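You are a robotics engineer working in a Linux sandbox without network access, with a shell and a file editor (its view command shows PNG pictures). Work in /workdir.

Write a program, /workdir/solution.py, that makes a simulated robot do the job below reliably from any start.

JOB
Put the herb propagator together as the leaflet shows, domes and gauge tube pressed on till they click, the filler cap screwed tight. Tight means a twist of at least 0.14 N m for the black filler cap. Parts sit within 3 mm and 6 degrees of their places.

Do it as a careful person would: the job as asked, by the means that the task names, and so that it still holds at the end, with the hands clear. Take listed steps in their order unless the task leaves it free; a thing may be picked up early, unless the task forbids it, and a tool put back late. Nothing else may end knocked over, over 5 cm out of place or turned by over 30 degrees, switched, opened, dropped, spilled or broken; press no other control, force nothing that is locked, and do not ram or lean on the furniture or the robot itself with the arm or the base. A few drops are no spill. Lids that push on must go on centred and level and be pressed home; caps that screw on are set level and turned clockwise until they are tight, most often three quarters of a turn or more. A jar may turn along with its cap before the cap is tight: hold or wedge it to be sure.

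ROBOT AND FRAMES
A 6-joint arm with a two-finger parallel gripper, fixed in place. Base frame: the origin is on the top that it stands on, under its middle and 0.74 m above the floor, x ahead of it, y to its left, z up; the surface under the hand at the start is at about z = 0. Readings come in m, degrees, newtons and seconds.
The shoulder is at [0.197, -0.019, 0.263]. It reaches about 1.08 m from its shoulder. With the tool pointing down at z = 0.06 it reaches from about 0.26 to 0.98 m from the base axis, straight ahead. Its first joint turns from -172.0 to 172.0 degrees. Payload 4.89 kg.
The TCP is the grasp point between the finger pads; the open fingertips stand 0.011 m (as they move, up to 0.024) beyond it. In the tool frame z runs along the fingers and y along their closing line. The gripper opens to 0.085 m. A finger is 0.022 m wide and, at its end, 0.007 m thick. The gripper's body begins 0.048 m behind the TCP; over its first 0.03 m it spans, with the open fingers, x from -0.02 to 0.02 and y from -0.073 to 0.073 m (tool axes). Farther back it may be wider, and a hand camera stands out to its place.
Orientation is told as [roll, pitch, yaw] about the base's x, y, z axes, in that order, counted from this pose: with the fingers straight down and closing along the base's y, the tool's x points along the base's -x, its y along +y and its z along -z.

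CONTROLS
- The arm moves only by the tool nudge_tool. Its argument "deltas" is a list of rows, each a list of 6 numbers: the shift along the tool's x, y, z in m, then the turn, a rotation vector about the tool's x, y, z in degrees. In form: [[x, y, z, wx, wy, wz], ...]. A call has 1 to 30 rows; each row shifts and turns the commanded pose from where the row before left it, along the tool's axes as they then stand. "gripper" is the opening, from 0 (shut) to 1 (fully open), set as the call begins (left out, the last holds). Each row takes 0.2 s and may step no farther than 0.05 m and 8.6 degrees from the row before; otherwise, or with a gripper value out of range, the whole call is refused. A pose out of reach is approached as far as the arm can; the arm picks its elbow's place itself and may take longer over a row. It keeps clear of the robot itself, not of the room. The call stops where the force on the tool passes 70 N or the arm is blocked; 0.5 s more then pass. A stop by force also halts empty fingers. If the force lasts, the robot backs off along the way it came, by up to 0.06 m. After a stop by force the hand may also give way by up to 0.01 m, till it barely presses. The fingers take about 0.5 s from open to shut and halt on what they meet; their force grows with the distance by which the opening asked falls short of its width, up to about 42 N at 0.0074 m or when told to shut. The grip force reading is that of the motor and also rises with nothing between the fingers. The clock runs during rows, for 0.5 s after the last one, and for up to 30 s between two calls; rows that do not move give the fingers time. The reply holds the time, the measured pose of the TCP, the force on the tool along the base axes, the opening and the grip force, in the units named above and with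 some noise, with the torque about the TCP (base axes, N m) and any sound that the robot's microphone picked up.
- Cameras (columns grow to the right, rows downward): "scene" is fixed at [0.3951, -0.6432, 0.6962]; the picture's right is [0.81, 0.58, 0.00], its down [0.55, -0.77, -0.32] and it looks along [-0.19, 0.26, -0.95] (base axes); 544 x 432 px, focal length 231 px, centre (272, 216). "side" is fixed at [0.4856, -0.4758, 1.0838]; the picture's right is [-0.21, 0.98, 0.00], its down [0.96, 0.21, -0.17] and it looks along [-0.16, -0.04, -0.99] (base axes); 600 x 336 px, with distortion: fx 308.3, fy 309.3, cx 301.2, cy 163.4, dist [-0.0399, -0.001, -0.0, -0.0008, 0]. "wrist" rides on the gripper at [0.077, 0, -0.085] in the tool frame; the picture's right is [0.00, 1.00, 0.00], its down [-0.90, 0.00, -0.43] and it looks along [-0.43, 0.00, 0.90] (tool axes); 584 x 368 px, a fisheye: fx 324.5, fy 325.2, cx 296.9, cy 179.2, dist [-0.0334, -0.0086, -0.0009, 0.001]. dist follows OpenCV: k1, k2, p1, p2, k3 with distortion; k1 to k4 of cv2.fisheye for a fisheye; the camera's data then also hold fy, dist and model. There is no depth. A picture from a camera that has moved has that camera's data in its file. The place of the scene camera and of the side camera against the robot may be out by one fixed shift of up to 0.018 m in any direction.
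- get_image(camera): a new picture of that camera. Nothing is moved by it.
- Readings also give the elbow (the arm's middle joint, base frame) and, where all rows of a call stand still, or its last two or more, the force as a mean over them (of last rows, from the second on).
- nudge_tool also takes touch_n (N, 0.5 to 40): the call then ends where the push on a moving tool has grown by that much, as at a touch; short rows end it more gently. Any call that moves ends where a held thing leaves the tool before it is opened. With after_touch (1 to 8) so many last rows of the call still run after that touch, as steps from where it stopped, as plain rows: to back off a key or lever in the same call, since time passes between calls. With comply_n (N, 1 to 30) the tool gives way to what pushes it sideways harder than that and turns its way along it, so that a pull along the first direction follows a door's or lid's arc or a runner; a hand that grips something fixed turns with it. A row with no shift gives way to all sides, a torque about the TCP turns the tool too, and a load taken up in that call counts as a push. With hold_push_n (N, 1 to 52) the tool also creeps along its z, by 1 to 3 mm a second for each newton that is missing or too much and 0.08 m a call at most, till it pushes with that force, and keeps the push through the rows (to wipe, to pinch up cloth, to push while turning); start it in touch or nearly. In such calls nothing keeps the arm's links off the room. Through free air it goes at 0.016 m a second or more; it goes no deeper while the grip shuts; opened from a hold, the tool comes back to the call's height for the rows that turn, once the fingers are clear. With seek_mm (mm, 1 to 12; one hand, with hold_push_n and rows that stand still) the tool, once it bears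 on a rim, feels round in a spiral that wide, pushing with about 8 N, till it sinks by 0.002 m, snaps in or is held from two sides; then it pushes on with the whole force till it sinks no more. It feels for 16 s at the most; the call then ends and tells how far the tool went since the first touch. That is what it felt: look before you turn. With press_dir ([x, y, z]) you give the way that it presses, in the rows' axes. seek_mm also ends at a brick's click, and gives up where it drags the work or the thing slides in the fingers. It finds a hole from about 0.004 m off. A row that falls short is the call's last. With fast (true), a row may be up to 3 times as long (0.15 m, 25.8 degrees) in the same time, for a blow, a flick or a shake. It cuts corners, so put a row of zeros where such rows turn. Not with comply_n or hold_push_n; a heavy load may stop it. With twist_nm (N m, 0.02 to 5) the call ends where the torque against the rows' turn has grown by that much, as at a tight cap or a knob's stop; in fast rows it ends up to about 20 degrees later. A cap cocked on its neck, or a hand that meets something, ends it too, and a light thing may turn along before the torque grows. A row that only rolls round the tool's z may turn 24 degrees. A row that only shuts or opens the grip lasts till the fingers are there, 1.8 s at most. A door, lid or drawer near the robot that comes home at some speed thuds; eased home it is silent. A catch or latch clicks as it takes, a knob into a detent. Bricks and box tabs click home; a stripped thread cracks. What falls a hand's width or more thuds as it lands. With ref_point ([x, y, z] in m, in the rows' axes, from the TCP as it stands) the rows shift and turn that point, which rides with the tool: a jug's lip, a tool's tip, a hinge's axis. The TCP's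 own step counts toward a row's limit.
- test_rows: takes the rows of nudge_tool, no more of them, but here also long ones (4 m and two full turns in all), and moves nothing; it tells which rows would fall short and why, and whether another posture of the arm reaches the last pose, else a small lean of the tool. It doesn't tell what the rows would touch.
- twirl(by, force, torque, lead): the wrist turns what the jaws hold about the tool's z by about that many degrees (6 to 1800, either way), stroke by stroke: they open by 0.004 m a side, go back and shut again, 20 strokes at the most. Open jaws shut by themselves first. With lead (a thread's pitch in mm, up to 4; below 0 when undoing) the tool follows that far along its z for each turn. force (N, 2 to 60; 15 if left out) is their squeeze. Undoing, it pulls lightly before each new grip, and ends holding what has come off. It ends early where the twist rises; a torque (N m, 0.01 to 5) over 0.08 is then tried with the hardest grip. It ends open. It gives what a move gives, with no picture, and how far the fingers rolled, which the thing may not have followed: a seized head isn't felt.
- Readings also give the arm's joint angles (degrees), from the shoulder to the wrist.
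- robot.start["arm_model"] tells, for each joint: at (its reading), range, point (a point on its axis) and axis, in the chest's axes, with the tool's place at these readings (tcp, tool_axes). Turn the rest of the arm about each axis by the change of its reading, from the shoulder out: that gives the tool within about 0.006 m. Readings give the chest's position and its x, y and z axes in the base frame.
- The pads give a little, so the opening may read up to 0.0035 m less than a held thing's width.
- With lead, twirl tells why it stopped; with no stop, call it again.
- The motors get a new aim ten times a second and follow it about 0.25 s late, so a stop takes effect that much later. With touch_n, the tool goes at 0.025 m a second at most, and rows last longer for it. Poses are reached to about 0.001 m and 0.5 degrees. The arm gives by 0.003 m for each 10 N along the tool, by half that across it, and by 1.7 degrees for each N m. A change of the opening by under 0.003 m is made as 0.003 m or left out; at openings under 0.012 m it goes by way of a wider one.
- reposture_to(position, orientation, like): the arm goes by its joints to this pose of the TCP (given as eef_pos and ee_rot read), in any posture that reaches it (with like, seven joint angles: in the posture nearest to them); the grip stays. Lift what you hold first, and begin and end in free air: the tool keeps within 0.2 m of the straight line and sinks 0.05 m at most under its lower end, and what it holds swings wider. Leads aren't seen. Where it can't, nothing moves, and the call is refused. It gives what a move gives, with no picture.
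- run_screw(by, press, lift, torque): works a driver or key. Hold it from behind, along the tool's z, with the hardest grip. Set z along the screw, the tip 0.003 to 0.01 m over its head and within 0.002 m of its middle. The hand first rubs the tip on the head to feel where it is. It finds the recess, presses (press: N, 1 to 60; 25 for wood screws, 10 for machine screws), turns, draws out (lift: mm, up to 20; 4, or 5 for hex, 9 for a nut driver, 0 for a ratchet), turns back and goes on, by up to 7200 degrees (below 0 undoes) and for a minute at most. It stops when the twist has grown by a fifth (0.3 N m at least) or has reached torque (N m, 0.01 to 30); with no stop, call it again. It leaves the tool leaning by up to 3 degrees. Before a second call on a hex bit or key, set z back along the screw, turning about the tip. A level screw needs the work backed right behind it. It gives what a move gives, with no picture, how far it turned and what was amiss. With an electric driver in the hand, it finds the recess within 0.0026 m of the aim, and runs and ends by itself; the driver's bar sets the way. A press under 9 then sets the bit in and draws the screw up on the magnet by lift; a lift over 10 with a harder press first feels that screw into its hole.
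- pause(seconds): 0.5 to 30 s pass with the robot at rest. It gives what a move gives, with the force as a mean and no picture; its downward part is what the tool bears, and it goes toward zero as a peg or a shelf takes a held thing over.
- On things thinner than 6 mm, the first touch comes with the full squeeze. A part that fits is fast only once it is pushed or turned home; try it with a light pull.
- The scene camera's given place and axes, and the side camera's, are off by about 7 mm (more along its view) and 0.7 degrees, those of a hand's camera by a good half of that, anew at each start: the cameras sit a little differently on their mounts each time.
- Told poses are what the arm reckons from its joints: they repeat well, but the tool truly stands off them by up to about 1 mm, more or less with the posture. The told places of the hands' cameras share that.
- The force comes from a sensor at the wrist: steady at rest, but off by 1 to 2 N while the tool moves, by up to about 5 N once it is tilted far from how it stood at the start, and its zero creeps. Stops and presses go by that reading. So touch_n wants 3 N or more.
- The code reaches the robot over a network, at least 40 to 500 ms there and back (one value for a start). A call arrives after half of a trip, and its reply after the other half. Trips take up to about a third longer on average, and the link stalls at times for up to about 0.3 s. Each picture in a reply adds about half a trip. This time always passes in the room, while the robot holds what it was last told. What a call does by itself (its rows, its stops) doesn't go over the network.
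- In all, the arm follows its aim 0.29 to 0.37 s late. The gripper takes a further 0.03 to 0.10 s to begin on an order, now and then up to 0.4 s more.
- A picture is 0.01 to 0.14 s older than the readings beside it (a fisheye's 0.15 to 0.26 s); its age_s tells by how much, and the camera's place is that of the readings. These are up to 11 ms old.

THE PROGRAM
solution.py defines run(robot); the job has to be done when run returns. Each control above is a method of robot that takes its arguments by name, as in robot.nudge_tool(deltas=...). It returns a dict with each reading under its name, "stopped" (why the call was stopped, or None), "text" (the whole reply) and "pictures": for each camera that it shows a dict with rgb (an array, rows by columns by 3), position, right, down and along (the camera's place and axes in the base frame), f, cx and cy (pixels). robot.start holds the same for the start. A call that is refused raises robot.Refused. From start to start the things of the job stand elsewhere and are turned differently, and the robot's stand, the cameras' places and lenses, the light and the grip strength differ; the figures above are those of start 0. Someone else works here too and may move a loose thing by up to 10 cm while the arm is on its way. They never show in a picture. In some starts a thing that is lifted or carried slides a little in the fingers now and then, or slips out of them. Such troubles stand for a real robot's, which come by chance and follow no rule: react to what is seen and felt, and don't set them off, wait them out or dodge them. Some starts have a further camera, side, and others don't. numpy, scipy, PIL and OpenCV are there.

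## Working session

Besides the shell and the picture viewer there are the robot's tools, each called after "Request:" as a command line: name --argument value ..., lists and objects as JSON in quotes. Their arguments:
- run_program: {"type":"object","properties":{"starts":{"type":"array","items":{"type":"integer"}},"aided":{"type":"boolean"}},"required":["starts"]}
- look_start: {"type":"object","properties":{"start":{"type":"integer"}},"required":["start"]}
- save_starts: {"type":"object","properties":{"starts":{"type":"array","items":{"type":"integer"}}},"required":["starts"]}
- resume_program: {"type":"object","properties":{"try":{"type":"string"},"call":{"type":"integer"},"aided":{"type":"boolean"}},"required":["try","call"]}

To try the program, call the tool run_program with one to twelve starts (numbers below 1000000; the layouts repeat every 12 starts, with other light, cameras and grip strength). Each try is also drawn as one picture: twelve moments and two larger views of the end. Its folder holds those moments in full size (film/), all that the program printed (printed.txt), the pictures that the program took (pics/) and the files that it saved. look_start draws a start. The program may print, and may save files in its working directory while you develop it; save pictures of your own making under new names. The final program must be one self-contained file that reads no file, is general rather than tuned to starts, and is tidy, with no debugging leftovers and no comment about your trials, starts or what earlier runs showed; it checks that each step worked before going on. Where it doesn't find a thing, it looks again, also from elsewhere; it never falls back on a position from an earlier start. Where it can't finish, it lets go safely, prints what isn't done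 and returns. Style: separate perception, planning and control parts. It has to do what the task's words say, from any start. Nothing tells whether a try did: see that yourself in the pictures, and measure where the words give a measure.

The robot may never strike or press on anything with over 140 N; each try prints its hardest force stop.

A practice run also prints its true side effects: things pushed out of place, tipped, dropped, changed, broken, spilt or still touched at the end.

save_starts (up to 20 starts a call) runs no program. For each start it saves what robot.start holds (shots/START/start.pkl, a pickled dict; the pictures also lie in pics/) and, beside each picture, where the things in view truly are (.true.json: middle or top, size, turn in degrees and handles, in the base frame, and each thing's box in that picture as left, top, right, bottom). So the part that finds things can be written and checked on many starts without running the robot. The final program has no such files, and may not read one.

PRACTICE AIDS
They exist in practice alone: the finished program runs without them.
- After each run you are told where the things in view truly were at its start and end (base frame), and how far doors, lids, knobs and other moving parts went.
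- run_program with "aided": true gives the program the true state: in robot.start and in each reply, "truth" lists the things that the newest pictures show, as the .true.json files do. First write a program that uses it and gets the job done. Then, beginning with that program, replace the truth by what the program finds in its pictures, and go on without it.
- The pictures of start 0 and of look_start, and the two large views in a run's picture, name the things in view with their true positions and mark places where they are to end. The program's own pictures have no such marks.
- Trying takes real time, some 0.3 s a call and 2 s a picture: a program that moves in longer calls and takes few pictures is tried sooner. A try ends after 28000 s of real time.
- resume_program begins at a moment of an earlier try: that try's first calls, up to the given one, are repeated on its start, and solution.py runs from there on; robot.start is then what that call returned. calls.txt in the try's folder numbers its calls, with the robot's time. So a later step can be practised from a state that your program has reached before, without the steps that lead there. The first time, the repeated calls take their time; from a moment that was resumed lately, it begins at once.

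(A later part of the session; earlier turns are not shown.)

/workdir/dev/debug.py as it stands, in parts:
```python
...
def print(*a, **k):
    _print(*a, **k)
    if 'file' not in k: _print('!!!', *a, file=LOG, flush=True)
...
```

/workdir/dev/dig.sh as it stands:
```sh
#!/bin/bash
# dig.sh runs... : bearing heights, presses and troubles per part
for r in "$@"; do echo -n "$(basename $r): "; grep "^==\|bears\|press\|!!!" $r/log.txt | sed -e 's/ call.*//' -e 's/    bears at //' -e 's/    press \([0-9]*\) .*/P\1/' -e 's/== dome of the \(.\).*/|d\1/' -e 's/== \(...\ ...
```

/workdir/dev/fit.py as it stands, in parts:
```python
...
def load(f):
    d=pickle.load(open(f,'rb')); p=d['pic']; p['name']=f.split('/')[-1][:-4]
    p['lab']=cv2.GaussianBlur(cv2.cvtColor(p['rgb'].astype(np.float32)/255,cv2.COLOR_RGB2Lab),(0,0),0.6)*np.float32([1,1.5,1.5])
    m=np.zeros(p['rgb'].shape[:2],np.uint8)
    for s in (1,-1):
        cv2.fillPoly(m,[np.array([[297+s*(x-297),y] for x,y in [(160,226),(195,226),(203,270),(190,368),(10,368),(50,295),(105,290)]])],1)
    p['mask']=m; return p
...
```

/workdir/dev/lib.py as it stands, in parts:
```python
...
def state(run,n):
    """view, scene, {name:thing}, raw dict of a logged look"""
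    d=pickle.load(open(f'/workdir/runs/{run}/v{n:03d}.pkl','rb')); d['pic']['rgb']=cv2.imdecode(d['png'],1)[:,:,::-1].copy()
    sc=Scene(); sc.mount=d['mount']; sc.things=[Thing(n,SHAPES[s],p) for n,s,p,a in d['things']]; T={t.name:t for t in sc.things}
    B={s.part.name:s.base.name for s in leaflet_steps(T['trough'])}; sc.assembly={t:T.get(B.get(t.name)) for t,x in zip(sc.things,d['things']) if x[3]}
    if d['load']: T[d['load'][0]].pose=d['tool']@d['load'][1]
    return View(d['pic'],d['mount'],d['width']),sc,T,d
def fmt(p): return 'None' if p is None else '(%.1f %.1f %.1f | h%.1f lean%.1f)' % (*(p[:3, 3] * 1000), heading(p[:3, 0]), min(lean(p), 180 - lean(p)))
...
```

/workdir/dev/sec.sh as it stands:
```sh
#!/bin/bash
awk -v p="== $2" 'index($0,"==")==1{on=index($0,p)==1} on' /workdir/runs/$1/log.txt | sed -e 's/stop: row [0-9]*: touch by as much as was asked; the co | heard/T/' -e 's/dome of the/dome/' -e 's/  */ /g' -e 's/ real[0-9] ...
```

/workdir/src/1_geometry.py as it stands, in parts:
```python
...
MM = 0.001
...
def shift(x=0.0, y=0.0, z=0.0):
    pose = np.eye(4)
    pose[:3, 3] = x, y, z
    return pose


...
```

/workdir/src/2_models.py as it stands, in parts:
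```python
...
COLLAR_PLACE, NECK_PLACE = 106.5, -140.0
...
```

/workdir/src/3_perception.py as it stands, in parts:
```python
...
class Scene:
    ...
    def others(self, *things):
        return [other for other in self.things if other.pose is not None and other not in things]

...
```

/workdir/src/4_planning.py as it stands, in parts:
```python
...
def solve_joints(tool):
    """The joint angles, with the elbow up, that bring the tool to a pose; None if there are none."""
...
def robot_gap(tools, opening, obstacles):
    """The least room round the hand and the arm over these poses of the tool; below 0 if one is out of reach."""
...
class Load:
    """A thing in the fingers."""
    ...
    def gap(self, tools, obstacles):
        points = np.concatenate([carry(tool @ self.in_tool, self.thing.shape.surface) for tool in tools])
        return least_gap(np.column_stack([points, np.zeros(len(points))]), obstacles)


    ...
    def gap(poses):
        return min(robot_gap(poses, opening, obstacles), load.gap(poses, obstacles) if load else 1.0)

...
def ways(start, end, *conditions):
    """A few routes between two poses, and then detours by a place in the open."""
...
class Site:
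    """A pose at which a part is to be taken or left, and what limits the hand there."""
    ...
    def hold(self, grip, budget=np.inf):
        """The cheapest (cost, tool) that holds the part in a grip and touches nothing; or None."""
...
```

Request:
run_program --starts '[48,49,50,51,52,53,54,55,56,57,58,59]' --aided true

```text
start 48: the program ran to its end; ended at 737 s after 385 calls; force stops 0; side effects: none; picture: runs/030_start48/film.png
truly, at the start (base frame, m): green herb trough middle [0.264, -0.516, 0.035], turned 87.0 degrees; felt wick bar middle [0.228, -0.814, 0.009], turned 167.0 degrees; red float middle [0.123, -0.383, 0.034], turned 24.0 degrees; cream pot deck middle [0.116, -0.559, 0.01], turned 90.0 degrees; orange basil pot middle [0.008, -0.771, 0.033], turned 15.0 degrees; yellow thyme pot middle [0.285, -0.979, 0.033], turned 28.0 degrees; blue mint pot middle [0.461, -0.504, 0.033], turned -136.0 degrees; clear dome middle [0.194, -0.145, 0.031], turned 65.0 degrees; clear dome middle [0.454, -0.356, 0.031], turned -132.0 degrees; clear dome middle [0.261, -0.253, 0.031], turned -21.0 degrees; clear gauge tube middle [0.156, -0.321, 0.013], turned 154.0 degrees; black filler cap middle [0.319, -0.159, 0.008], turned 34.0 degrees
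truly, at the end (base frame, m): green herb trough middle [0.264, -0.516, 0.035], turned 87.0 degrees; felt wick bar middle [0.265, -0.516, 0.015], turned 87.0 degrees; red float middle [0.27, -0.381, 0.04], turned 38.0 degrees; cream pot deck middle [0.266, -0.487, 0.056], turned 87.0 degrees; orange basil pot middle [0.261, -0.587, 0.058], turned -47.0 degrees; yellow thyme pot middle [0.264, -0.516, 0.058], turned 8.0 degrees; blue mint pot middle [0.268, -0.444, 0.058], turned -154.0 degrees; clear dome middle [0.268, -0.444, 0.103], turned 33.0 degrees; clear dome middle [0.261, -0.587, 0.103], turned -149.0 degrees; clear dome middle [0.264, -0.516, 0.103], turned -23.0 degrees; clear gauge tube middle [0.271, -0.381, 0.076], turned 88.0 degrees; black filler cap middle [0.257, -0.656, 0.065], turned -163.0 degrees; herb propagator leaflet middle [-0.066, -0.505, 0.133], turned 92.0 degrees
The propagator is put together.

start 49: the program ran to its end; ended at 476 s after 153 calls; force stops 0; side effects: none; picture: runs/030_start49/film.png
truly, at the start (base frame, m): green herb trough middle [0.569, -0.219, 0.035], turned 179.0 degrees; felt wick bar middle [0.874, -0.411, 0.009], turned -84.0 degrees; red float middle [0.247, -0.036, 0.034], turned 143.0 degrees; cream pot deck middle [0.594, -0.361, 0.01], turned -9.0 degrees; orange basil pot middle [0.736, 0.019, 0.033], turned 166.0 degrees; yellow thyme pot middle [0.583, -0.036, 0.033], turned 55.0 degrees; blue mint pot middle [0.808, -0.243, 0.033], turned -23.0 degrees; clear dome middle [0.303, -0.215, 0.031], turned 91.0 degrees; clear dome middle [0.204, -0.202, 0.031], turned -34.0 degrees; clear dome middle [0.176, -0.371, 0.031], turned 80.0 degrees; clear gauge tube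 middle [0.342, -0.333, 0.013], turned -75.0 degrees; black filler cap middle [0.328, -0.137, 0.008], turned -74.0 degrees; herb propagator leaflet middle [0.52, -0.563, 0.133], turned -180.0 degrees
truly, at the end (base frame, m): green herb trough middle [0.569, -0.219, 0.035], turned 179.0 degrees; felt wick bar middle [0.57, -0.218, 0.015], turned -1.0 degrees; red float middle [0.435, -0.217, 0.04], turned -157.0 degrees; cream pot deck middle [0.541, -0.218, 0.056], turned 179.0 degrees; orange basil pot middle [0.736, 0.019, 0.033], turned 166.0 degrees; yellow thyme pot middle [0.583, -0.036, 0.033], turned 55.0 degrees; blue mint pot middle [0.808, -0.243, 0.033], turned -23.0 degrees; clear dome middle [0.303, -0.215, 0.031], turned 91.0 degrees; clear dome middle [0.204, -0.202, 0.031], turned -34.0 degrees; clear dome middle [0.176, -0.371, 0.031], turned 80.0 degrees; clear gauge tube middle [0.341, -0.396, 0.013], turned 89.0 degrees; black filler cap middle [0.328, -0.137, 0.008], turned -74.0 degrees; herb propagator leaflet middle [0.52, -0.563, 0.133], turned -180.0 degrees
gauge tube: it cannot be brought to its seat in this grip
gauge tube: it cannot be brought to its seat in this grip
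gauge tube: there is no place to put it down
gauge tube: it cannot be brought to its seat in this grip
gauge tube: there is no place to put it down
gauge tube: it cannot be brought to its seat in this grip
gauge tube: there is no place to put it down
gauge tube: it cannot be brought to its seat in this grip
gauge tube: there is no place to put it down
gauge tube: it cannot be brought to its seat in this grip
Stopped: the gauge tube could not be fitted. Not done: gauge tube, filler cap, orange pot, yellow pot, blue pot, dome of the orange pot, dome of the yellow pot, dome of the blue pot.

start 50: the program ran to its end; ended at 691 s after 374 calls; force stops 0; side effects: none; picture: runs/030_start50/film.png
truly, at the start (base frame, m): green herb trough middle [0.145, 0.555, 0.035], turned 88.0 degrees; felt wick bar middle [-0.041, 0.275, 0.009], turned 102.0 degrees; red float middle [0.093, 0.773, 0.034], turned 158.0 degrees; cream pot deck middle [0.006, 0.531, 0.01], turned 80.0 degrees; orange basil pot middle [0.183, 0.298, 0.033], turned 104.0 degrees; yellow thyme pot middle [0.247, 0.161, 0.033], turned -100.0 degrees; blue mint pot middle [0.314, 0.408, 0.033], turned 93.0 degrees; clear dome middle [0.012, 0.804, 0.031], turned 168.0 degrees; clear dome middle [0.248, 0.696, 0.031], turned 177.0 degrees; clear dome middle [0.3, 0.601, 0.031], turned 100.0 degrees; clear gauge tube middle [0.092, 0.945, 0.013], turned -1.0 degrees; black filler cap middle [0.277, 0.777, 0.008], turned -114.0 degrees
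truly, at the end (base frame, m): green herb trough middle [0.143, 0.555, 0.035], turned 88.0 degrees; felt wick bar middle [0.144, 0.554, 0.015], turned 88.0 degrees; red float middle [0.147, 0.688, 0.04], turned 169.0 degrees; cream pot deck middle [0.143, 0.583, 0.056], turned 88.0 degrees; orange basil pot middle [0.139, 0.483, 0.058], turned 116.0 degrees; yellow thyme pot middle [0.142, 0.555, 0.058], turned -73.0 degrees; blue mint pot middle [0.145, 0.627, 0.058], turned 120.0 degrees; clear dome middle [0.139, 0.483, 0.103], turned 137.0 degrees; clear dome middle [0.145, 0.627, 0.103], turned -170.0 degrees; clear dome middle [0.142, 0.555, 0.103], turned 112.0 degrees; clear gauge tube middle [0.147, 0.69, 0.076], turned -77.0 degrees; black filler cap middle [0.138, 0.415, 0.065], turned 33.0 degrees; herb propagator leaflet middle [-0.211, 0.619, 0.133], turned 91.0 degrees
The propagator is put together.

start 51: the program ran to its end; ended at 742 s after 383 calls; force stops 0; side effects: none; picture: runs/030_start51/film.png
truly, at the start (base frame, m): green herb trough middle [0.395, -0.462, 0.035], turned 172.0 degrees; felt wick bar middle [0.276, -0.853, 0.009], turned -163.0 degrees; red float middle [0.342, -0.167, 0.034], turned -95.0 degrees; cream pot deck middle [0.133, -0.387, 0.01], turned -83.0 degrees; orange basil pot middle [0.154, -0.707, 0.033], turned -4.0 degrees; yellow thyme pot middle [0.376, -0.715, 0.033], turned -101.0 degrees; blue mint pot middle [0.311, -0.604, 0.033], turned 123.0 degrees; clear dome middle [0.3, -0.073, 0.031], turned 144.0 degrees; clear dome middle [0.482, -0.321, 0.031], turned -126.0 degrees; clear dome middle [0.382, -0.306, 0.031], turned 120.0 degrees; clear gauge tube middle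 [0.283, -0.183, 0.013], turned -6.0 degrees; black filler cap middle [0.244, -0.323, 0.008], turned 35.0 degrees; herb propagator leaflet middle [-0.064, -0.47, 0.133], turned 90.0 degrees
truly, at the end (base frame, m): green herb trough middle [0.395, -0.461, 0.035], turned 172.0 degrees; felt wick bar middle [0.394, -0.461, 0.015], turned -8.0 degrees; red float middle [0.261, -0.443, 0.04], turned -133.0 degrees; cream pot deck middle [0.366, -0.457, 0.056], turned 172.0 degrees; orange basil pot middle [0.467, -0.471, 0.058], turned 18.0 degrees; yellow thyme pot middle [0.395, -0.461, 0.058], turned -94.0 degrees; blue mint pot middle [0.324, -0.452, 0.058], turned 130.0 degrees; clear dome middle [0.324, -0.452, 0.103], turned 91.0 degrees; clear dome middle [0.395, -0.461, 0.103], turned -149.0 degrees; clear dome middle [0.467, -0.471, 0.103], turned 112.0 degrees; clear gauge tube middle [0.261, -0.442, 0.076], turned 111.0 degrees; black filler cap middle [0.534, -0.48, 0.065], turned -123.0 degrees; herb propagator leaflet middle [-0.064, -0.47, 0.133], turned 90.0 degrees
The propagator is put together.

start 52: the program ran to its end; ended at 180 s after 100 calls; force stops 0; side effects: none; picture: runs/030_start52/film.png
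truly, at the start (base frame, m): green herb trough middle [0.551, -0.138, 0.035], turned -179.0 degrees; felt wick bar middle [0.86, -0.349, 0.009], turned 143.0 degrees; red float middle [0.282, -0.131, 0.034], turned -116.0 degrees; cream pot deck middle [0.52, -0.258, 0.01], turned 179.0 degrees; orange basil pot middle [0.787, -0.178, 0.033], turned 57.0 degrees; yellow thyme pot middle [0.934, -0.074, 0.033], turned -123.0 degrees; blue mint pot middle [0.642, 0.07, 0.033], turned -4.0 degrees; clear dome middle [0.355, 0.049, 0.031], turned -123.0 degrees; clear dome middle [0.075, -0.251, 0.031], turned 74.0 degrees; clear dome middle [0.571, -0.027, 0.031], turned -86.0 degrees; clear gauge tube middle [0.162, -0.142, 0.013], turned 97.0 degrees; black filler cap middle [0.229, -0.025, 0.008], turned 28.0 degrees; herb propagator leaflet middle [0.514, -0.438, 0.133], turned 175.0 degrees
truly, at the end (base frame, m): green herb trough middle [0.551, -0.138, 0.035], turned -179.0 degrees; felt wick bar middle [0.453, -0.136, 0.044], turned 179.0 degrees; red float middle [0.282, -0.131, 0.034], turned -116.0 degrees; cream pot deck middle [0.52, -0.258, 0.01], turned 179.0 degrees; orange basil pot middle [0.787, -0.178, 0.033], turned 57.0 degrees; yellow thyme pot middle [0.934, -0.074, 0.033], turned -123.0 degrees; blue mint pot middle [0.642, 0.07, 0.033], turned -4.0 degrees; clear dome middle [0.355, 0.049, 0.031], turned -123.0 degrees; clear dome middle [0.075, -0.251, 0.031], turned 74.0 degrees; clear dome middle [0.571, -0.027, 0.031], turned -86.0 degrees; clear gauge tube middle [0.162, -0.142, 0.013], turned 97.0 degrees; black filler cap middle [0.229, -0.025, 0.008], turned 28.0 degrees; herb propagator leaflet middle [0.514, -0.438, 0.133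], turned 175.0 degrees
wick bar: it does not sit in its place
wick bar: it cannot be gripped where it lies
wick bar: it cannot be gripped where it lies
wick bar: it cannot be gripped where it lies
wick bar: it cannot be gripped where it lies
wick bar: it cannot be gripped where it lies
wick bar: it cannot be gripped where it lies
wick bar: it cannot be gripped where it lies
wick bar: it cannot be gripped where it lies
wick bar: it cannot be gripped where it lies
Stopped: the wick bar could not be fitted. Not done: wick bar, float, pot deck, gauge tube, filler cap, orange pot, yellow pot, blue pot, dome of the orange pot, dome of the yellow pot, dome of the blue pot.

start 53: the program ran to its end; ended at 766 s after 399 calls; force stops 0; side effects: none; picture: runs/030_start53/film.png
truly, at the start (base frame, m): green herb trough middle [0.399, -0.625, 0.035], turned 148.0 degrees; felt wick bar middle [0.057, -0.869, 0.009], turned 38.0 degrees; red float middle [0.347, -0.427, 0.034], turned -82.0 degrees; cream pot deck middle [0.126, -0.522, 0.01], turned -103.0 degrees; orange basil pot middle [0.347, -0.818, 0.033], turned -28.0 degrees; yellow thyme pot middle [0.458, -0.928, 0.033], turned 46.0 degrees; blue mint pot middle [0.247, -0.878, 0.033], turned -38.0 degrees; clear dome middle [0.145, -0.288, 0.031], turned -43.0 degrees; clear dome middle [0.445, -0.415, 0.031], turned -172.0 degrees; clear dome middle [0.429, -0.326, 0.031], turned 107.0 degrees; clear gauge tube middle [0.489, -0.135, 0.013], turned 23.0 degrees; black filler cap middle [0.236, -0.404, 0.008], turned -18.0 degrees
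truly, at the end (base frame, m): green herb trough middle [0.399, -0.625, 0.035], turned 148.0 degrees; felt wick bar middle [0.4, -0.625, 0.015], turned 147.0 degrees; red float middle [0.286, -0.552, 0.04], turned -37.0 degrees; cream pot deck middle [0.376, -0.609, 0.056], turned 148.0 degrees; orange basil pot middle [0.461, -0.664, 0.058], turned -15.0 degrees; yellow thyme pot middle [0.401, -0.625, 0.058], turned 44.0 degrees; blue mint pot middle [0.34, -0.587, 0.058], turned -26.0 degrees; clear dome middle [0.34, -0.587, 0.103], turned -16.0 degrees; clear dome middle [0.401, -0.625, 0.103], turned 170.0 degrees; clear dome middle [0.461, -0.664, 0.103], turned 104.0 degrees; clear gauge tube middle [0.286, -0.553, 0.076], turned 70.0 degrees; black filler cap middle [0.518, -0.7, 0.065], turned -168.0 degrees; herb propagator leaflet middle [-0.064, -0.483, 0.133], turned 89.0 degrees
gauge tube: it is no longer where it was
The propagator is put together.

start 54: the program ran to its end; ended at 826 s after 420 calls; force stops 0; side effects: none; picture: runs/030_start54/film.png
truly, at the start (base frame, m): green herb trough middle [0.548, -0.108, 0.035], turned -152.0 degrees; felt wick bar middle [0.778, -0.499, 0.009], turned 82.0 degrees; red float middle [0.3, -0.383, 0.034], turned -127.0 degrees; cream pot deck middle [0.572, -0.34, 0.01], turned -170.0 degrees; orange basil pot middle [0.921, -0.357, 0.033], turned 12.0 degrees; yellow thyme pot middle [0.778, -0.105, 0.033], turned 14.0 degrees; blue mint pot middle [0.897, -0.207, 0.033], turned 112.0 degrees; clear dome middle [0.284, -0.104, 0.031], turned 15.0 degrees; clear dome middle [0.24, -0.297, 0.031], turned -153.0 degrees; clear dome middle [0.142, -0.276, 0.031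], turned -44.0 degrees; clear gauge tube middle [0.38, -0.301, 0.013], turned 74.0 degrees; black filler cap middle [0.201, -0.122, 0.008], turned -73.0 degrees; herb propagator leaflet middle [0.52, -0.564, 0.133], turned -180.0 degrees
truly, at the end (base frame, m): green herb trough middle [0.547, -0.108, 0.035], turned -152.0 degrees; felt wick bar middle [0.548, -0.107, 0.015], turned -152.0 degrees; red float middle [0.427, -0.171, 0.04], turned -114.0 degrees; cream pot deck middle [0.523, -0.12, 0.056], turned -152.0 degrees; orange basil pot middle [0.612, -0.073, 0.058], turned 19.0 degrees; yellow thyme pot middle [0.548, -0.107, 0.058], turned -3.0 degrees; blue mint pot middle [0.485, -0.14, 0.058], turned 109.0 degrees; clear dome middle [0.612, -0.073, 0.103], turned 28.0 degrees; clear dome middle [0.548, -0.107, 0.103], turned -111.0 degrees; clear dome middle [0.485, -0.14, 0.103], turned 29.0 degrees; clear gauge tube middle [0.428, -0.17, 0.076], turned 100.0 degrees; black filler cap middle [0.671, -0.042, 0.065], turned 138.0 degrees; herb propagator leaflet middle [0.52, -0.564, 0.133], turned -180.0 degrees
The propagator is put together.

start 55: the program ran to its end; ended at 662 s after 369 calls; force stops 0; side effects: none; picture: runs/030_start55/film.png
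truly, at the start (base frame, m): green herb trough middle [0.259, -0.523, 0.035], turned 91.0 degrees; felt wick bar middle [0.053, -0.847, 0.009], turned -61.0 degrees; red float middle [0.199, -0.295, 0.034], turned -106.0 degrees; cream pot deck middle [0.139, -0.52, 0.01], turned 90.0 degrees; orange basil pot middle [0.368, -0.585, 0.033], turned 84.0 degrees; yellow thyme pot middle [0.168, -0.86, 0.033], turned 111.0 degrees; blue mint pot middle [0.418, -0.851, 0.033], turned -3.0 degrees; clear dome middle [0.292, -0.247, 0.031], turned -136.0 degrees; clear dome middle [0.184, -0.171, 0.031], turned 118.0 degrees; clear dome middle [0.436, -0.393, 0.031], turned -146.0 degrees; clear gauge tube middle [0.524, -0.407, 0.013], turned -104.0 degrees; black filler cap middle [0.109, -0.306, 0.008], turned 169.0 degrees
truly, at the end (base frame, m): green herb trough middle [0.258, -0.523, 0.035], turned 91.0 degrees; felt wick bar middle [0.259, -0.523, 0.015], turned -89.0 degrees; red float middle [0.256, -0.387, 0.04], turned -106.0 degrees; cream pot deck middle [0.258, -0.495, 0.056], turned 91.0 degrees; orange basil pot middle [0.26, -0.596, 0.058], turned 26.0 degrees; yellow thyme pot middle [0.259, -0.525, 0.058], turned 112.0 degrees; blue mint pot middle [0.258, -0.452, 0.058], turned -17.0 degrees; clear dome middle [0.259, -0.525, 0.103], turned -151.0 degrees; clear dome middle [0.258, -0.452, 0.103], turned 74.0 degrees; clear dome middle [0.26, -0.596, 0.103], turned -174.0 degrees; clear gauge tube middle [0.256, -0.389, 0.076], turned -106.0 degrees; black filler cap middle [0.261, -0.663, 0.065], turned -10.0 degrees; herb propagator leaflet middle [-0.048, -0.51, 0.133], turned 96.0 degrees
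The propagator is put together.

start 56: the program ran to its end; ended at 830 s after 401 calls; force stops 0; side effects: none; picture: runs/030_start56/film.png
truly, at the start (base frame, m): green herb trough middle [0.215, -0.536, 0.035], turned 136.0 degrees; felt wick bar middle [0.36, -0.844, 0.009], turned 98.0 degrees; red float middle [0.198, -0.279, 0.034], turned 39.0 degrees; cream pot deck middle [0.102, -0.605, 0.01], turned 129.0 degrees; orange basil pot middle [0.415, -0.456, 0.033], turned -106.0 degrees; yellow thyme pot middle [0.415, -0.723, 0.033], turned -28.0 degrees; blue mint pot middle [0.499, -0.606, 0.033], turned 159.0 degrees; clear dome middle [-0.142, -0.274, 0.031], turned -43.0 degrees; clear dome middle [0.038, -0.346, 0.031], turned -152.0 degrees; clear dome middle [0.296, -0.39, 0.031], turned -135.0 degrees; clear gauge tube middle [-0.053, -0.461, 0.013], turned -92.0 degrees; black filler cap middle [-0.047, -0.316, 0.008], turned 166.0 degrees
truly, at the end (base frame, m): green herb trough middle [0.216, -0.536, 0.035], turned 136.0 degrees; felt wick bar middle [0.216, -0.537, 0.015], turned 136.0 degrees; red float middle [0.118, -0.442, 0.04], turned 104.0 degrees; cream pot deck middle [0.195, -0.517, 0.056], turned 136.0 degrees; orange basil pot middle [0.268, -0.587, 0.058], turned -141.0 degrees; yellow thyme pot middle [0.215, -0.536, 0.058], turned -41.0 degrees; blue mint pot middle [0.164, -0.487, 0.058], turned 131.0 degrees; clear dome middle [0.164, -0.487, 0.103], turned -27.0 degrees; clear dome middle [0.215, -0.536, 0.103], turned 180.0 degrees; clear dome middle [0.268, -0.587, 0.103], turned -149.0 degrees; clear gauge tube middle [0.118, -0.444, 0.076], turned -149.0 degrees; black filler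 cap middle [0.317, -0.633, 0.065], turned 93.0 degrees; herb propagator leaflet middle [-0.082, -0.678, 0.133], turned 132.0 degrees
The propagator is put together.

start 57: the program ran to its end; ended at 703 s after 382 calls; force stops 0; side effects: none; picture: runs/030_start57/film.png
truly, at the start (base frame, m): green herb trough middle [0.285, -0.52, 0.035], turned 90.0 degrees; felt wick bar middle [0.048, -0.813, 0.009], turned -167.0 degrees; red float middle [0.173, -0.3, 0.034], turned -130.0 degrees; cream pot deck middle [0.163, -0.594, 0.01], turned 91.0 degrees; orange basil pot middle [0.425, -0.513, 0.033], turned 91.0 degrees; yellow thyme pot middle [0.44, -0.632, 0.033], turned -140.0 degrees; blue mint pot middle [0.288, -0.762, 0.033], turned -110.0 degrees; clear dome middle [0.424, -0.278, 0.031], turned 111.0 degrees; clear dome middle [0.143, -0.386, 0.031], turned -14.0 degrees; clear dome middle [0.403, -0.382, 0.031], turned -104.0 degrees; clear gauge tube middle [0.257, -0.06, 0.013], turned 94.0 degrees; black filler cap middle [0.303, -0.227, 0.008], turned 175.0 degrees
truly, at the end (base frame, m): green herb trough middle [0.285, -0.519, 0.035], turned 90.0 degrees; felt wick bar middle [0.285, -0.52, 0.015], turned -90.0 degrees; red float middle [0.286, -0.384, 0.04], turned -130.0 degrees; cream pot deck middle [0.285, -0.491, 0.056], turned 90.0 degrees; orange basil pot middle [0.284, -0.592, 0.058], turned 75.0 degrees; yellow thyme pot middle [0.284, -0.52, 0.058], turned -141.0 degrees; blue mint pot middle [0.285, -0.448, 0.058], turned -95.0 degrees; clear dome middle [0.285, -0.448, 0.103], turned 96.0 degrees; clear dome middle [0.284, -0.592, 0.103], turned 16.0 degrees; clear dome middle [0.284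, -0.52, 0.103], turned -119.0 degrees; clear gauge tube middle [0.285, -0.384, 0.076], turned 87.0 degrees; black filler cap middle [0.284, -0.659, 0.065], turned -18.0 degrees; herb propagator leaflet middle [-0.064, -0.52, 0.133], turned 90.0 degrees
orange pot: it is no longer where it was
The propagator is put together.

start 58: the program ran to its end; ended at 707 s after 352 calls; force stops 0; side effects: none; picture: runs/030_start58/film.png
truly, at the start (base frame, m): green herb trough middle [0.385, -0.563, 0.035], turned 20.0 degrees; felt wick bar middle [0.154, -0.771, 0.009], turned 86.0 degrees; red float middle [0.242, -0.28, 0.034], turned -169.0 degrees; cream pot deck middle [0.143, -0.46, 0.01], turned 89.0 degrees; orange basil pot middle [0.282, -0.732, 0.033], turned 152.0 degrees; yellow thyme pot middle [0.32, -0.873, 0.033], turned 3.0 degrees; blue mint pot middle [0.41, -0.753, 0.033], turned -2.0 degrees; clear dome middle [0.199, -0.123, 0.031], turned -135.0 degrees; clear dome middle [0.437, -0.398, 0.031], turned -164.0 degrees; clear dome middle [0.413, -0.083, 0.031], turned 77.0 degrees; clear gauge tube middle [0.362, -0.288, 0.013], turned 179.0 degrees; black filler cap middle [0.288, -0.374, 0.008], turned -149.0 degrees; herb propagator leaflet middle [-0.025, -0.465, 0.133], turned 89.0 degrees
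truly, at the end (base frame, m): green herb trough middle [0.385, -0.562, 0.035], turned 19.0 degrees; felt wick bar middle [0.385, -0.562, 0.015], turned 19.0 degrees; red float middle [0.512, -0.516, 0.04], turned -165.0 degrees; cream pot deck middle [0.411, -0.553, 0.056], turned 19.0 degrees; orange basil pot middle [0.316, -0.587, 0.058], turned 156.0 degrees; yellow thyme pot middle [0.384, -0.563, 0.058], turned 9.0 degrees; blue mint pot middle [0.453, -0.539, 0.058], turned 2.0 degrees; clear dome middle [0.384, -0.563, 0.103], turned -130.0 degrees; clear dome middle [0.316, -0.587, 0.103], turned 171.0 degrees; clear dome middle [0.453, -0.539, 0.103], turned 36.0 degrees; clear gauge tube middle [0.512, -0.517, 0.076], turned 123.0 degrees; black filler cap middle [0.253, -0.608, 0.065], turned 23.0 degrees
The propagator is put together.

start 59: the program ran to its end; ended at 704 s after 376 calls; force stops 0; side effects: none; picture: runs/030_start59/film.png
truly, at the start (base frame, m): green herb trough middle [0.324, -0.514, 0.035], turned 91.0 degrees; felt wick bar middle [0.047, -0.821, 0.009], turned 180.0 degrees; red float middle [0.414, -0.26, 0.034], turned 14.0 degrees; cream pot deck middle [0.195, -0.532, 0.01], turned 97.0 degrees; orange basil pot middle [0.507, -0.641, 0.033], turned 24.0 degrees; yellow thyme pot middle [0.417, -0.827, 0.033], turned -127.0 degrees; blue mint pot middle [0.243, -0.76, 0.033], turned -128.0 degrees; clear dome middle [0.344, -0.223, 0.031], turned -3.0 degrees; clear dome middle [0.239, -0.294, 0.031], turned -88.0 degrees; clear dome middle [0.338, -0.133, 0.031], turned 143.0 degrees; clear gauge tube middle [0.178, -0.161, 0.013], turned 62.0 degrees; black filler cap middle [0.165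, -0.282, 0.008], turned 48.0 degrees; herb propagator leaflet middle [-0.06, -0.471, 0.133], turned 92.0 degrees
truly, at the end (base frame, m): green herb trough middle [0.324, -0.514, 0.035], turned 91.0 degrees; felt wick bar middle [0.324, -0.515, 0.015], turned -89.0 degrees; red float middle [0.322, -0.38, 0.04], turned -15.0 degrees; cream pot deck middle [0.324, -0.486, 0.056], turned 91.0 degrees; orange basil pot middle [0.327, -0.586, 0.058], turned 9.0 degrees; yellow thyme pot middle [0.326, -0.515, 0.058], turned -126.0 degrees; blue mint pot middle [0.324, -0.443, 0.058], turned -113.0 degrees; clear dome middle [0.326, -0.515, 0.103], turned -17.0 degrees; clear dome middle [0.327, -0.586, 0.103], turned -87.0 degrees; clear dome middle [0.324, -0.443, 0.103], turned 114.0 degrees; clear gauge tube middle [0.322, -0.379, 0.076], turned 135.0 degrees; black filler cap middle [0.327, -0.654, 0.065], turned -99.0 degrees; herb propagator leaflet middle [-0.06, -0.471, 0.133], turned 92.0 degrees
The propagator is put together.
```

```bash
cd /workdir; dev/sec.sh 030_start49 "gauge" | head -50; echo; dev/sec.sh 030_start52 "wick" | head -60
```

```text
== gauge tube call 110
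 look 30 (343.1 -314.0 127.5 | h89.8 lean0.2) call 112 t202
 search gauge tube 0.93 (348.3 -356.9 12.3 | h104.5 lean90.0) err[0.0 0.3 -0.7] tilt90 0.3s
 fit dome blue pot 1 0.84 >0.84 -0.6 0.6 -0.0 err[0.9 0.7 0.0] tilt0
 grasp gauge tube 14 (341.0 -328.9 28.4 | h104.5 lean0.0) gap4.3
 look 31 (341.7 -328.6 64.3 | h104.5 lean0.2) call 116 t210
 fit gauge tube 1 0.88 >0.88 0.1 -0.2 0.0 err[0.1 0.0 -0.7] tilt90
 look 32 (341.6 -328.5 29.3 | h104.5 lean0.2) call 118 t214
 fit gauge tube 1 0.78/0.78 >0.78 0.1 -0.1 0.0 err[0.2 -0.1 -0.7] tilt90
 look 33 (341.7 -328.6 29.3 | h104.5 lean0.2) call 121 t217
 fit gauge tube 1 0.71/0.71 >0.71 0.4 -0.3 0.1 err[0.2 -0.3 -0.7] tilt90
 width 24.8
 stop: row 3: touch by as much as was asked; the com | heard None (345.5 -399.4 29.4 | h-0.3 lean0.1) [-0.4, -0.4, 0.5] w24.8
 bears at 0.1
 look 34 (358.3 -399.5 127.7 | h-0.2 lean0.1) call 130 t237
 search gauge tube 0.92 (316.2 -395.9 12.3 | h-0.0 lean90.0) err[0.2 1.0 0.3] tilt90 0.3s
 fit dome orange pot 1 0.83 >0.83 -0.7 0.1 0.0 err[0.4 0.0 0.0] tilt0
 grasp gauge tube 8 (362.1 -396.0 29.1 | h180.0 lean45.0) gap4.7
 look 35 (386.5 -396.5 53.9 | h179.6 lean44.9) call 134 t247
 fit gauge tube 1 0.93 >0.93 0.2 -0.2 -0.0 err[0.4 0.9 0.3] tilt90
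 look 36 (362.2 -396.2 29.2 | h179.6 lean44.9) call 136 t250
 fit gauge tube 1 0.89 >0.89 0.1 0.1 -0.0 err[0.6 0.9 0.3] tilt90
 look 37 (362.2 -396.1 29.1 | h179.6 lean44.9) call 139 t254
 fit gauge tube 1 0.87 >0.87 -0.3 0.6 -0.0 err[0.4 0.5 0.3] tilt90
 width 24.3
!!! gauge tube: it cannot be brought to its seat in this grip
!!! gauge tube: it cannot be brought to its seat in this grip
!!! gauge tube: there is no place to put it down
!!! gauge tube: it cannot be brought to its seat in this grip
!!! gauge tube: there is no place to put it down
!!! gauge tube: it cannot be brought to its seat in this grip
!!! gauge tube: there is no place to put it down
!!! gauge tube: it cannot be brought to its seat in this grip
!!! gauge tube: there is no place to put it down
!!! gauge tube: it cannot be brought to its seat in this grip
 T None (362.2 -395.9 29.2 | h179.6 lean44.9) [-1.1, -2.3, 1.4] w24.0
!!! Stopped: the gauge tube could not be fitted. Not done: gauge tube, filler cap, orange pot, yellow pot, blue pot, dome orange pot, dome o

== wick bar call 25
 look 9 (843.8 -358.7 124.3 | h-149.9 lean0.1) call 27 t51
 search wick bar 0.68 (859.8 -351.4 0.0 | h144.1 lean0.0) err[-0.2 -2.4 0.3] tilt0 0.6s
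 fit orange pot 1 0.70/0.70 >0.70 -0.9 -0.2 -0.0 err[-0.5 -0.9 0.0] tilt0
 grasp wick bar 0 (859.8 -351.4 32.4 | h144.1 lean0.0) gap9.0
 look 10 (859.5 -350.6 67.9 | h144.3 lean0.1) call 31 t58
 fit wick bar 1 0.02/0.41 >0.26 -0.0 0.0 0.0 err[76.8 -65.4 0.3] tilt0
 look 11 (859.4 -350.6 32.5 | h144.3 lean0.1) call 33 t61
 fit wick bar 1 0.05/0.45 >0.30 -0.0 0.0 0.0 err[76.8 -65.4 0.3] tilt0
 look 12 (859.4 -350.6 32.7 | h144.3 lean0.1) call 36 t64
 fit wick bar 1 0.19/0.45 >0.30 0.0 0.0 0.0 err[79.0 -62.1 0.2] tilt0
 width 34.3
 look 13 (551.1 -137.6 108.5 | h-178.7 lean0.1) call 39 t69
 INHAND wick bar moved(tool) [100.8 4.8 0.1] tilt 0 vs 0 w34.3
 fit wick bar 1 0.23/0.25/0.44/0.49 >0.23 0.0 0.0 -0.0 -0.0 -0.0 -0.0 err[100.9 -2.5 0.0] tilt0
 fit trough 1 0.93 >0.93 -0.0 0.0 0.0 err[0.7 -0.7 0.1] tilt0
 look 14 (550.3 -139.1 49.1 | h-179.2 lean0.4) call 45 t78
 INHAND wick bar moved(tool) [ 98. 4.5 -21.7] tilt 14 vs 0 w34.0
 fit wick bar 1 0.63/0.63/0.62 >0.63 -0.0 0.1 -0.0 0.0 0.0 0.1 err[97.9 -3.0 -22.4] tilt14
 fit trough 1 0.93 >0.93 0.0 -0.0 0.1 err[0.7 -0.8 0.1] tilt0
 T None (550.9 -139.0 41.7 | h-178.9 lean0.2) [0.5, 0.2, 0.9] w34.0
 bears at 3.2
 T None (549.1 -138.2 39.8 | h-178.9 lean0.1) [0.9, -0.2, 1.2] w34.0
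 bears at 1.3
 look 15 (549.3 -138.6 120.2 | h-178.9 lean0.1) call 59 t101
 fit trough 1 0.87 >0.87 0.0 -0.2 -0.1 err[0.7 -0.9 0.1] tilt0
 fit wick bar 1 0.42/0.64 >0.49 -10.1 0.0 -0.4 err[88.6 -2.9 -28.9] tilt18
 look 16 (541.9 -121.0 130.2 | h89.8 lean0.1) call 62 t105
 fit trough 1 0.89 >0.89 -0.2 0.2 0.0 err[0.6 -0.8 0.1] tilt0
 fit wick bar 1 0.19/0.60 >0.45 -3.0 6.6 0.2 err[95.6 3.9 -28.9] tilt18
!!! wick bar: it does not sit in its place
 look 17 (548.4 -113.7 130.3 | h89.9 lean0.2) call 66 t111
 fit trough 1 0.91 >0.91 0.4 -0.2 -0.0 err[1.0 -1.0 0.1] tilt0
 fit wick bar 1 0.57/0.59/0.63 >0.57 0.5 0.3 0.0 0.0 0.0 -0.0 err[96.1 4.1 -28.9] tilt18
!!! wick bar: it cannot be gripped where it lies
 look 18 (549.2 -113.9 130.6 | h89.9 lean0.1) call 70 t119
 fit trough 1 0.92 >0.92 0.1 0.4 -0.0 err[1.1 -0.6 0.1] tilt0
 fit wick bar 1 0.57/0.60/0.62 >0.57 0.3 0.4 0.0 0.0 0.0 0.0 err[96.3 4.5 -28.9] tilt18
!!! wick bar: it cannot be gripped where it lies
 look 19 (549.4 -113.0 130.2 | h89.9 lean0.1) call 74 t127
 fit trough 1 0.91 >0.91 -0.1 -0.2 0.0 err[1.0 -0.8 0.1] tilt0
 fit wick bar 1 0.54/0.54/0.63 >0.54 -0.1 -0.1 0.0 0.0 0.0 -0.0 err[96.2 4.4 -28.9] tilt18
!!! wick bar: it cannot be gripped where it lies
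 look 20 (549.1 -113.9 129.9 | h89.9 lean0.1) call 78 t135
 fit trough 1 0.93 >0.93 0.1 0.1 -0.0 err[1.0 -0.7 0.1] tilt0
 fit wick bar 1 0.56/0.56/0.59 >0.56 0.0 -0.0 0.0 0.0 0.0 -0.0 err[96.2 4.4 -28.9] tilt18
!!! wick bar: it cannot be gripped where it lies
 look 21 (549.6 -113.7 130.0 | h89.9 lean0.2) call 82 t142
 fit trough 1 0.93 >0.93 -0.0 0.0 0.0 err[1.0 -0.7 0.1] tilt0
 fit wick bar 1 0.59/0.59/0.60 >0.59 0.0 0.0 0.0 0.0 0.0 -0.0 err[96.2 4.4 -28.9] tilt18
!!! wick bar: it cannot be gripped where it lies
 look 22 (548.9 -113.4 130.8 | h89.9 lean0.1) call 86 t150
 fit trough 1 0.92 >0.92 0.2 -0.1 0.0 err[1.2 -0.8 0.1] tilt0
 fit wick bar 1 0.56/0.59/0.62 >0.56 0.2 -0.1 0.0 0.0 0.0 -0.0 err[96.5 4.3 -28.9] tilt18
!!! wick bar: it cannot be gripped where it lies
 look 23 (549.6 -113.2 130.3 | h89.9 lean0.1) call 90 t158
 fit trough 1 0.93 >0.93 -0.3 -0.0 -0.0 err[1.0 -0.8 0.1] tilt0
 fit wick bar 1 0.59/0.59/0.63 >0.59 -0.2 0.0 0.0 0.0 0.0 -0.0 err[96.2 4.4 -28.9] tilt18
!!! wick bar: it cannot be gripped where it lies
 look 24 (548.8 -113.2 129.9 | h89.9 lean0.2) call 94 t166
```

```bash
cd /workdir && dev/dig.sh runs/030*
```

```text
030_start48: |wic -0.0 |flo 0.1 |pot -0.3 |gau -0.1 1.6 |fil -0.3 |ora -0.2 |yel -0.8 |blu 1.1 |do 1.2 |dy 1.1 |db 1.1 OK 

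030_start49: |wic -0.2 |flo 0.2 |pot 0.2 |gau 0.1 [it cannot be brought to its se] [it cannot be brought to its se] [there is no place to put it do] [it cannot be brought to its se] [there is no place to put it do] [it cannot be brought to its se] [there is no place to put it do] [it cannot be brought to its se] [there is no place to put it do] [it cannot be brought to its se] [the gauge tube could not be fi] 

030_start50: |wic -0.3 |flo -0.3 |pot 0.0 |gau -0.1 2.1 |fil -0.1 |ora 0.6 |yel 0.3 |blu -0.0 |do 1.6 |dy 1.5 |db 1.2 OK 

030_start51: |wic 2.7 4.0 -0.2 |flo 0.7 |pot -0.3 |gau -0.0 1.1 |fil 0.1 |ora -0.2 |yel 0.0 |blu 0.4 |do 2.5 |dy 1.3 |db 1.5 OK 

030_start52: |wic 3.2 1.3 [it does not sit in its place] [it cannot be gripped where it ] [it cannot be gripped where it ] [it cannot be gripped where it ] [it cannot be gripped where it ] [it cannot be gripped where it ] [it cannot be gripped where it ] [it cannot be gripped where it ] [it cannot be gripped where it ] [it cannot be gripped where it ] [the wick bar could not be fitt] 

030_start53: |wic 4.6 1.2 |flo -0.1 |pot 0.0 |gau [it is no longer where it was] 9.3 10.2 9.2 1.4 |fil 0.4 |ora 0.5 |yel 0.2 |blu 0.7 |do 1.6 |dy 1.1 |db 1.6 OK 

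030_start54: |wic 2.7 0.5 |flo 0.4 |pot -0.4 |gau 11.0 11.1 1.8 |fil 11.0 7.7 10.9 10.9 10.9 10.9 9.7 2.4 |ora -0.0 |yel 0.2 |blu -0.3 |do 1.7 |dy 1.4 |db 0.8 OK 

030_start55: |wic -0.0 0.0 |flo 0.2 |pot 0.1 |gau 1.0 |fil 0.6 |ora -0.1 |yel 0.2 |blu 0.5 |do 1.0 |dy 1.4 |db 1.4 OK 

030_start56: |wic 0.9 |flo 0.3 |pot 0.2 |gau 0.4 8.0 8.0 8.9 0.3 |fil 9.4 9.5 0.6 |ora 0.5 |yel 0.7 |blu 1.0 |do 2.1 |dy 1.2 |db -0.1 1.7 OK 

030_start57: |wic 4.2 0.4 |flo 0.0 |pot 0.5 |gau 11.0 2.6 |fil -0.6 |ora [it is no longer where it was] 0.5 |yel 0.6 |blu 0.5 |do 1.2 |dy 1.1 |db 1.8 OK 

030_start58: |wic -0.4 |flo 0.2 |pot -0.0 |gau 1.9 |fil 0.5 |ora 0.5 |yel 0.5 |blu 0.4 |do 2.0 |dy 1.2 |db 2.0 OK 

030_start59: |wic -0.3 |flo 0.1 |pot -0.4 |gau -0.3 1.7 |fil 0.6 |ora 0.5 |yel 0.6 |blu 0.1 |do 1.4 |dy 1.5 |db 1.8 OK 
```

```bash
cd /workdir && cat > /tmp/a.py <<'EOF'
exec(open('dev/lib.py').read())
v,sc,T,d=state('030_start49',37)
p=T['gauge tube']; ob=sc.others(p); tool=d['tool']; load=Load(p,d['load'][1],.0243)
for t in ob: print(t.name, fmt(t.pose), '%.1f'%(1000*robot_gap([tool],.0243,[t])), ['%.1f'%(1000*robot_gap([shift(z=h)@tool],.0243,[t])) for h in (.02,.04,.06,.08,.1,.14)], '%.1f'%(1000*load.gap([tool],[t])))
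print(solve_joints(tool))
goal=T['pot deck'].pose@shift(COLLAR_PLACE*MM,0,.0052)
s=Site(p,goal,ob,True,True,margin=0); h=s.hold(load.grip); print(h and fmt(h[1]))
print(next(ways(tool,shift(z=.045)@h[1],.0243,ob,load),None) is not None)
EOF
python3 /tmp/a.py; sed -n '130,150p' runs/030_start49/calls.txt | cut -c1-200; grep -c "NOT ALL" runs/030_start49/log.txt
```

```text
stand (0.0 0.0 0.0 | h0.0 lean0.0) 4.6 ['9.6', '9.6', '9.6', '9.6', '9.6', '9.6'] 236.4
pole (-80.0 -167.0 0.0 | h0.0 lean0.0) 4.6 ['9.6', '9.6', '9.6', '9.6', '9.6', '9.6'] 246.2
trough (570.1 -218.3 0.0 | h179.2 lean0.0) 4.6 ['9.6', '9.6', '9.6', '9.6', '9.6', '9.6'] 90.1
wick bar (570.5 -217.8 5.8 | h179.2 lean0.0) 4.6 ['9.6', '9.6', '9.6', '9.6', '9.6', '9.6'] 168.0
float (435.5 -216.4 6.0 | h59.1 lean0.0) 4.6 ['9.6', '9.6', '9.6', '9.6', '9.6', '9.6'] 148.4
pot deck (540.7 -217.5 46.3 | h178.9 lean0.0) 4.6 ['9.6', '9.6', '9.6', '9.6', '9.6', '9.6'] 103.1
filler cap (328.7 -136.3 0.0 | h-0.0 lean0.0) 4.6 ['9.6', '9.6', '9.6', '9.6', '9.6', '9.6'] 228.1
orange pot (736.7 20.0 0.0 | h-0.0 lean0.0) 4.6 ['9.6', '9.6', '9.6', '9.6', '9.6', '9.6'] 513.0
yellow pot (583.5 -35.8 0.0 | h0.0 lean0.0) 4.6 ['9.6', '9.6', '9.6', '9.6', '9.6', '9.6'] 375.2
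blue pot (808.5 -241.9 0.0 | h-0.0 lean0.0) 4.6 ['9.6', '9.6', '9.6', '9.6', '9.6', '9.6'] 428.0
dome of the orange pot (303.4 -215.0 0.0 | h-0.0 lean0.0) 4.6 ['9.6', '9.6', '9.6', '9.6', '9.6', '9.6'] 131.6
dome of the yellow pot (205.0 -200.9 0.0 | h-0.0 lean0.0) 4.6 ['9.6', '9.6', '9.6', '9.6', '9.6', '9.6'] 176.4
dome of the blue pot (176.9 -370.3 0.0 | h-0.0 lean0.0) 4.6 ['9.6', '9.6', '9.6', '9.6', '9.6', '9.6'] 102.5
leaflet (520.5 -471.1 0.0 | h90.0 lean0.0) 4.6 ['9.6', '9.6', '9.6', '9.6', '9.6', '9.6'] 63.9
wall (520.5 -471.1 0.0 | h90.0 lean0.0) 4.6 ['9.6', '9.6', '9.6', '9.6', '9.6', '9.6'] 272.7
[-52.5065  43.2118 101.5761 113.4814 123.9993 -42.3965]
(430.2 -199.1 97.1 | h103.9 lean45.0)
False
130 236.6 s nudge_tool
131 236.8 s get_image
132 237.6 s test_rows
133 244.1 s nudge_tool
134 247.1 s nudge_tool
135 247.3 s get_image
136 250.2 s nudge_tool
137 250.3 s get_image
138 252.2 s nudge_tool
139 253.8 s nudge_tool
140 254.0 s get_image
141 267.2 s nudge_tool
142 276.2 s nudge_tool
143 307.7 s nudge_tool
144 317.1 s nudge_tool
145 348.6 s nudge_tool
146 357.1 s nudge_tool
147 388.6 s nudge_tool
148 397.4 s nudge_tool
149 428.9 s nudge_tool
150 438.4 s nudge_tool
0
```

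```bash
cd /workdir && dev/sec.sh 030_start54 "filler" | head -50; dev/sec.sh 030_start54 "gauge" | tail -24
```

```text
== filler cap call 163
 look 37 (224.4 -135.3 101.0 | h133.4 lean22.9) call 165 t304
 search filler cap 0.87 (200.2 -121.5 0.0 | h-0.0 lean0.0) err[-0.8 0.5 0.0] tilt0 0.1s
 grasp filler cap 6 (205.0 -126.2 30.6 | h135.0 lean30.0) gap5.4
 look 38 (216.6 -137.2 61.5 | h135.1 lean30.7) call 169 t310
 fit filler cap 1 0.90 >0.90 0.2 -0.1 -0.0 err[-0.6 0.5 0.0] tilt0
 look 39 (204.6 -124.5 31.3 | h135.1 lean30.7) call 171 t314
 fit filler cap 1 0.89 >0.89 0.0 -0.2 -0.0 err[-0.6 0.3 0.0] tilt0
 look 40 (205.5 -126.7 30.4 | h135.0 lean30.0) call 175 t319
 fit filler cap 1 0.84 >0.84 -0.4 0.2 -0.0 err[-0.9 0.5 0.0] tilt0
 width 35.5
 look 41 (679.1 -46.5 135.8 | h162.7 lean30.6) call 178 t325
 INHAND filler cap moved(tool) [-1. -0.6 -1.2] tilt 1 vs 1 w35.2
 fit filler cap 1 0.80/0.71 >0.80 0.0 -0.0 0.4 -0.0 -0.0 -0.0 err[-1.2 1.0 -0.1] tilt1
 fit trough 5 0.84 >0.84 -1.2 1.0 0.1 err[-1.7 1.8 0.1] tilt0
 fit trough 3 0.95 >0.95 0.1 -0.4 0.1 err[-1.6 1.4 0.1] tilt0
 fit pot deck 2 0.86/0.87 >0.86 -0.2 0.2 0.1 err[-1.5 0.8 -0.2] tilt0
 look 42 (678.2 -44.6 106.9 | h161.7 lean30.0) call 184 t334
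 INHAND filler cap moved(tool) [-1.5 0.1 -1.5] tilt 1 vs 0 w35.2
 fit filler cap 1 0.67/0.79 >0.71 0.1 0.2 1.7 0.0 -0.0 -0.0 err[-1.9 0.7 1.6] tilt1
 fit trough 5 0.90 >0.90 0.2 0.1 0.0 err[-1.4 1.5 0.1] tilt0
 fit trough 3 0.98 >0.98 -0.0 -0.1 0.0 err[-1.5 1.4 0.1] tilt0
 fit pot deck 2 0.88 >0.88 0.0 0.1 -0.0 err[-1.3 0.9 -0.2] tilt0
 T None (678.5 -45.3 100.6 | h161.7 lean30.0) [-0.5, 1.9, 3.6] w35.2
 bears at 11.0
 T None (676.0 -44.4 97.3 | h161.7 lean29.9) [0.1, 2.0, 2.4] w35.5
 bears at 7.7
 stop: row 3: touch by as much as was asked; the com | heard None (679.9 -46.2 100.5 | h161.7 lean30.0) [-0.8, 1.7, 3.3] w35.5
 bears at 10.9
 T None (676.7 -46.4 100.5 | h161.7 lean30.0) [-0.7, 2.1, 3.6] w35.5
 bears at 10.9
 T None (678.7 -44.1 100.5 | h161.7 lean30.0) [-0.6, 1.8, 3.8] w35.5
 bears at 10.9
 T None (677.9 -47.3 100.5 | h161.7 lean30.0) [-0.5, 2.2, 3.6] w35.5
 bears at 10.9
 T None (676.9 -43.9 99.3 | h161.7 lean30.0) [-0.2, 1.5, 3.2] w35.5
 bears at 9.7
 T None (677.4 -44.7 92.0 | h161.8 lean30.1) [-1.1, 2.3, 1.7] w35.5
 bears at 2.4
 look 43 (715.7 -57.1 161.9 | h161.8 lean30.1) call 231 t422
 fit trough 5 0.86 >0.86 -0.0 0.2 0.1 err[-1.5 0.6 0.1] tilt0
 fit trough 3 0.95 >0.95 0.1 0.1 -0.0 err[-1.4 0.6 0.1] tilt0
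 fit pot deck 2 0.82/0.83 >0.82 -0.0 -0.0 0.0 err[-1.3 1.0 -0.2] tilt0
 fit filler cap 1 0.84 >0.84 0.0 -0.1 0.0 err[-1.4 0.5 -0.7] tilt0
 look 44 (670.6 -42.1 125.0 | h147.3 lean0.1) call 235 t429
 fit filler cap 1 0.90 >0.90 0.5 -0.0 0.0 err[-0.9 0.5 -0.7] tilt0
 look 45 (670.9 -42.3 90.2 | h147.3 lean0.1) call 237 t432
 fit filler cap 1 0.84 >0.84 0.3 -0.1 0.0 err[-0.6 0.4 -0.7] tilt0
 stop: the twist at the wrist rose to the torque ask | heard None (671.2 -41.7 86.5 | h-176.9 lean0.4) [0.0, 0.4, 0.4] w53.6
 twirl (541.0, True) (671.2 -41.7 86.5 | h-176.9 lean0.4)
 look 34 (423.5 -153.3 142.3 | h102.3 lean44.7) call 133 t242
 INHAND gauge tube moved(tool) [ 0.1 0.2 -1.1] tilt 2 vs 0 w24.8
 fit gauge tube 1 0.69/0.67/0.80 >0.69 -0.1 -0.0 1.1 -0.0 0.0 -0.0 err[-0.2 -0.9 0.4] tilt2
 fit trough 4 0.93 >0.93 0.9 -0.7 -0.1 err[0.0 -0.7 0.1] tilt0
 fit trough 3 0.91 >0.91 0.0 -0.0 -0.0 err[0.0 -0.7 0.1] tilt0
 fit pot deck 1 0.95 >0.95 0.1 -0.1 -0.0 err[1.1 0.1 -0.2] tilt0
 look 35 (424.3 -154.5 113.7 | h102.5 lean45.1) call 139 t251
 INHAND gauge tube moved(tool) [-0.1 0.4 -0.2] tilt 2 vs 0 w24.8
 fit gauge tube 1 0.64/0.64/0.86 >0.64 -0.0 0.0 -0.2 0.0 -0.0 -0.0 err[-0.4 -0.2 0.7] tilt2
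 fit trough 4 0.91 >0.91 -0.0 -0.0 -0.0 err[-0.0 -0.7 0.1] tilt0
 fit trough 3 0.91 >0.91 0.2 0.1 0.0 err[0.2 -0.6 0.1] tilt0
 fit pot deck 1 0.92 >0.92 -0.1 -0.1 0.0 err[1.0 0.1 -0.2] tilt0
 T None (424.4 -153.7 107.6 | h102.4 lean44.7) [0.6, -1.2, -2.3] w24.8
 bears at 11.0
 T None (424.8 -151.9 107.7 | h102.4 lean44.7) [0.4, -0.9, -2.2] w24.8
 bears at 11.1
 stop: row 5: touch by as much as was asked; the com | heard None (424.6 -155.2 98.4 | h102.3 lean44.7) [0.8, -0.5, -1.2] w24.8
 bears at 1.8
 stop: None | heard snap (424.3 -154.4 96.6 | h102.2 lean45.6) [-1.6, 2.2, 16.3] w24.8
 press 20 {} [-0.3 0.8 -1.8] [-0.51, 1.43, 18.01]
 look 36 (412.1 -98.6 152.3 | h102.5 lean45.0) call 162 t299
 fit trough 4 0.88 >0.88 -0.8 0.4 -0.0 err[-0.6 0.8 0.1] tilt0
 fit trough 3 0.86/0.87 >0.86 0.1 -0.0 -0.0 err[-0.4 0.8 0.1] tilt0
 fit pot deck 1 0.89 >0.89 -0.3 0.2 -0.0 err[-0.1 -0.3 -0.2] tilt0
```

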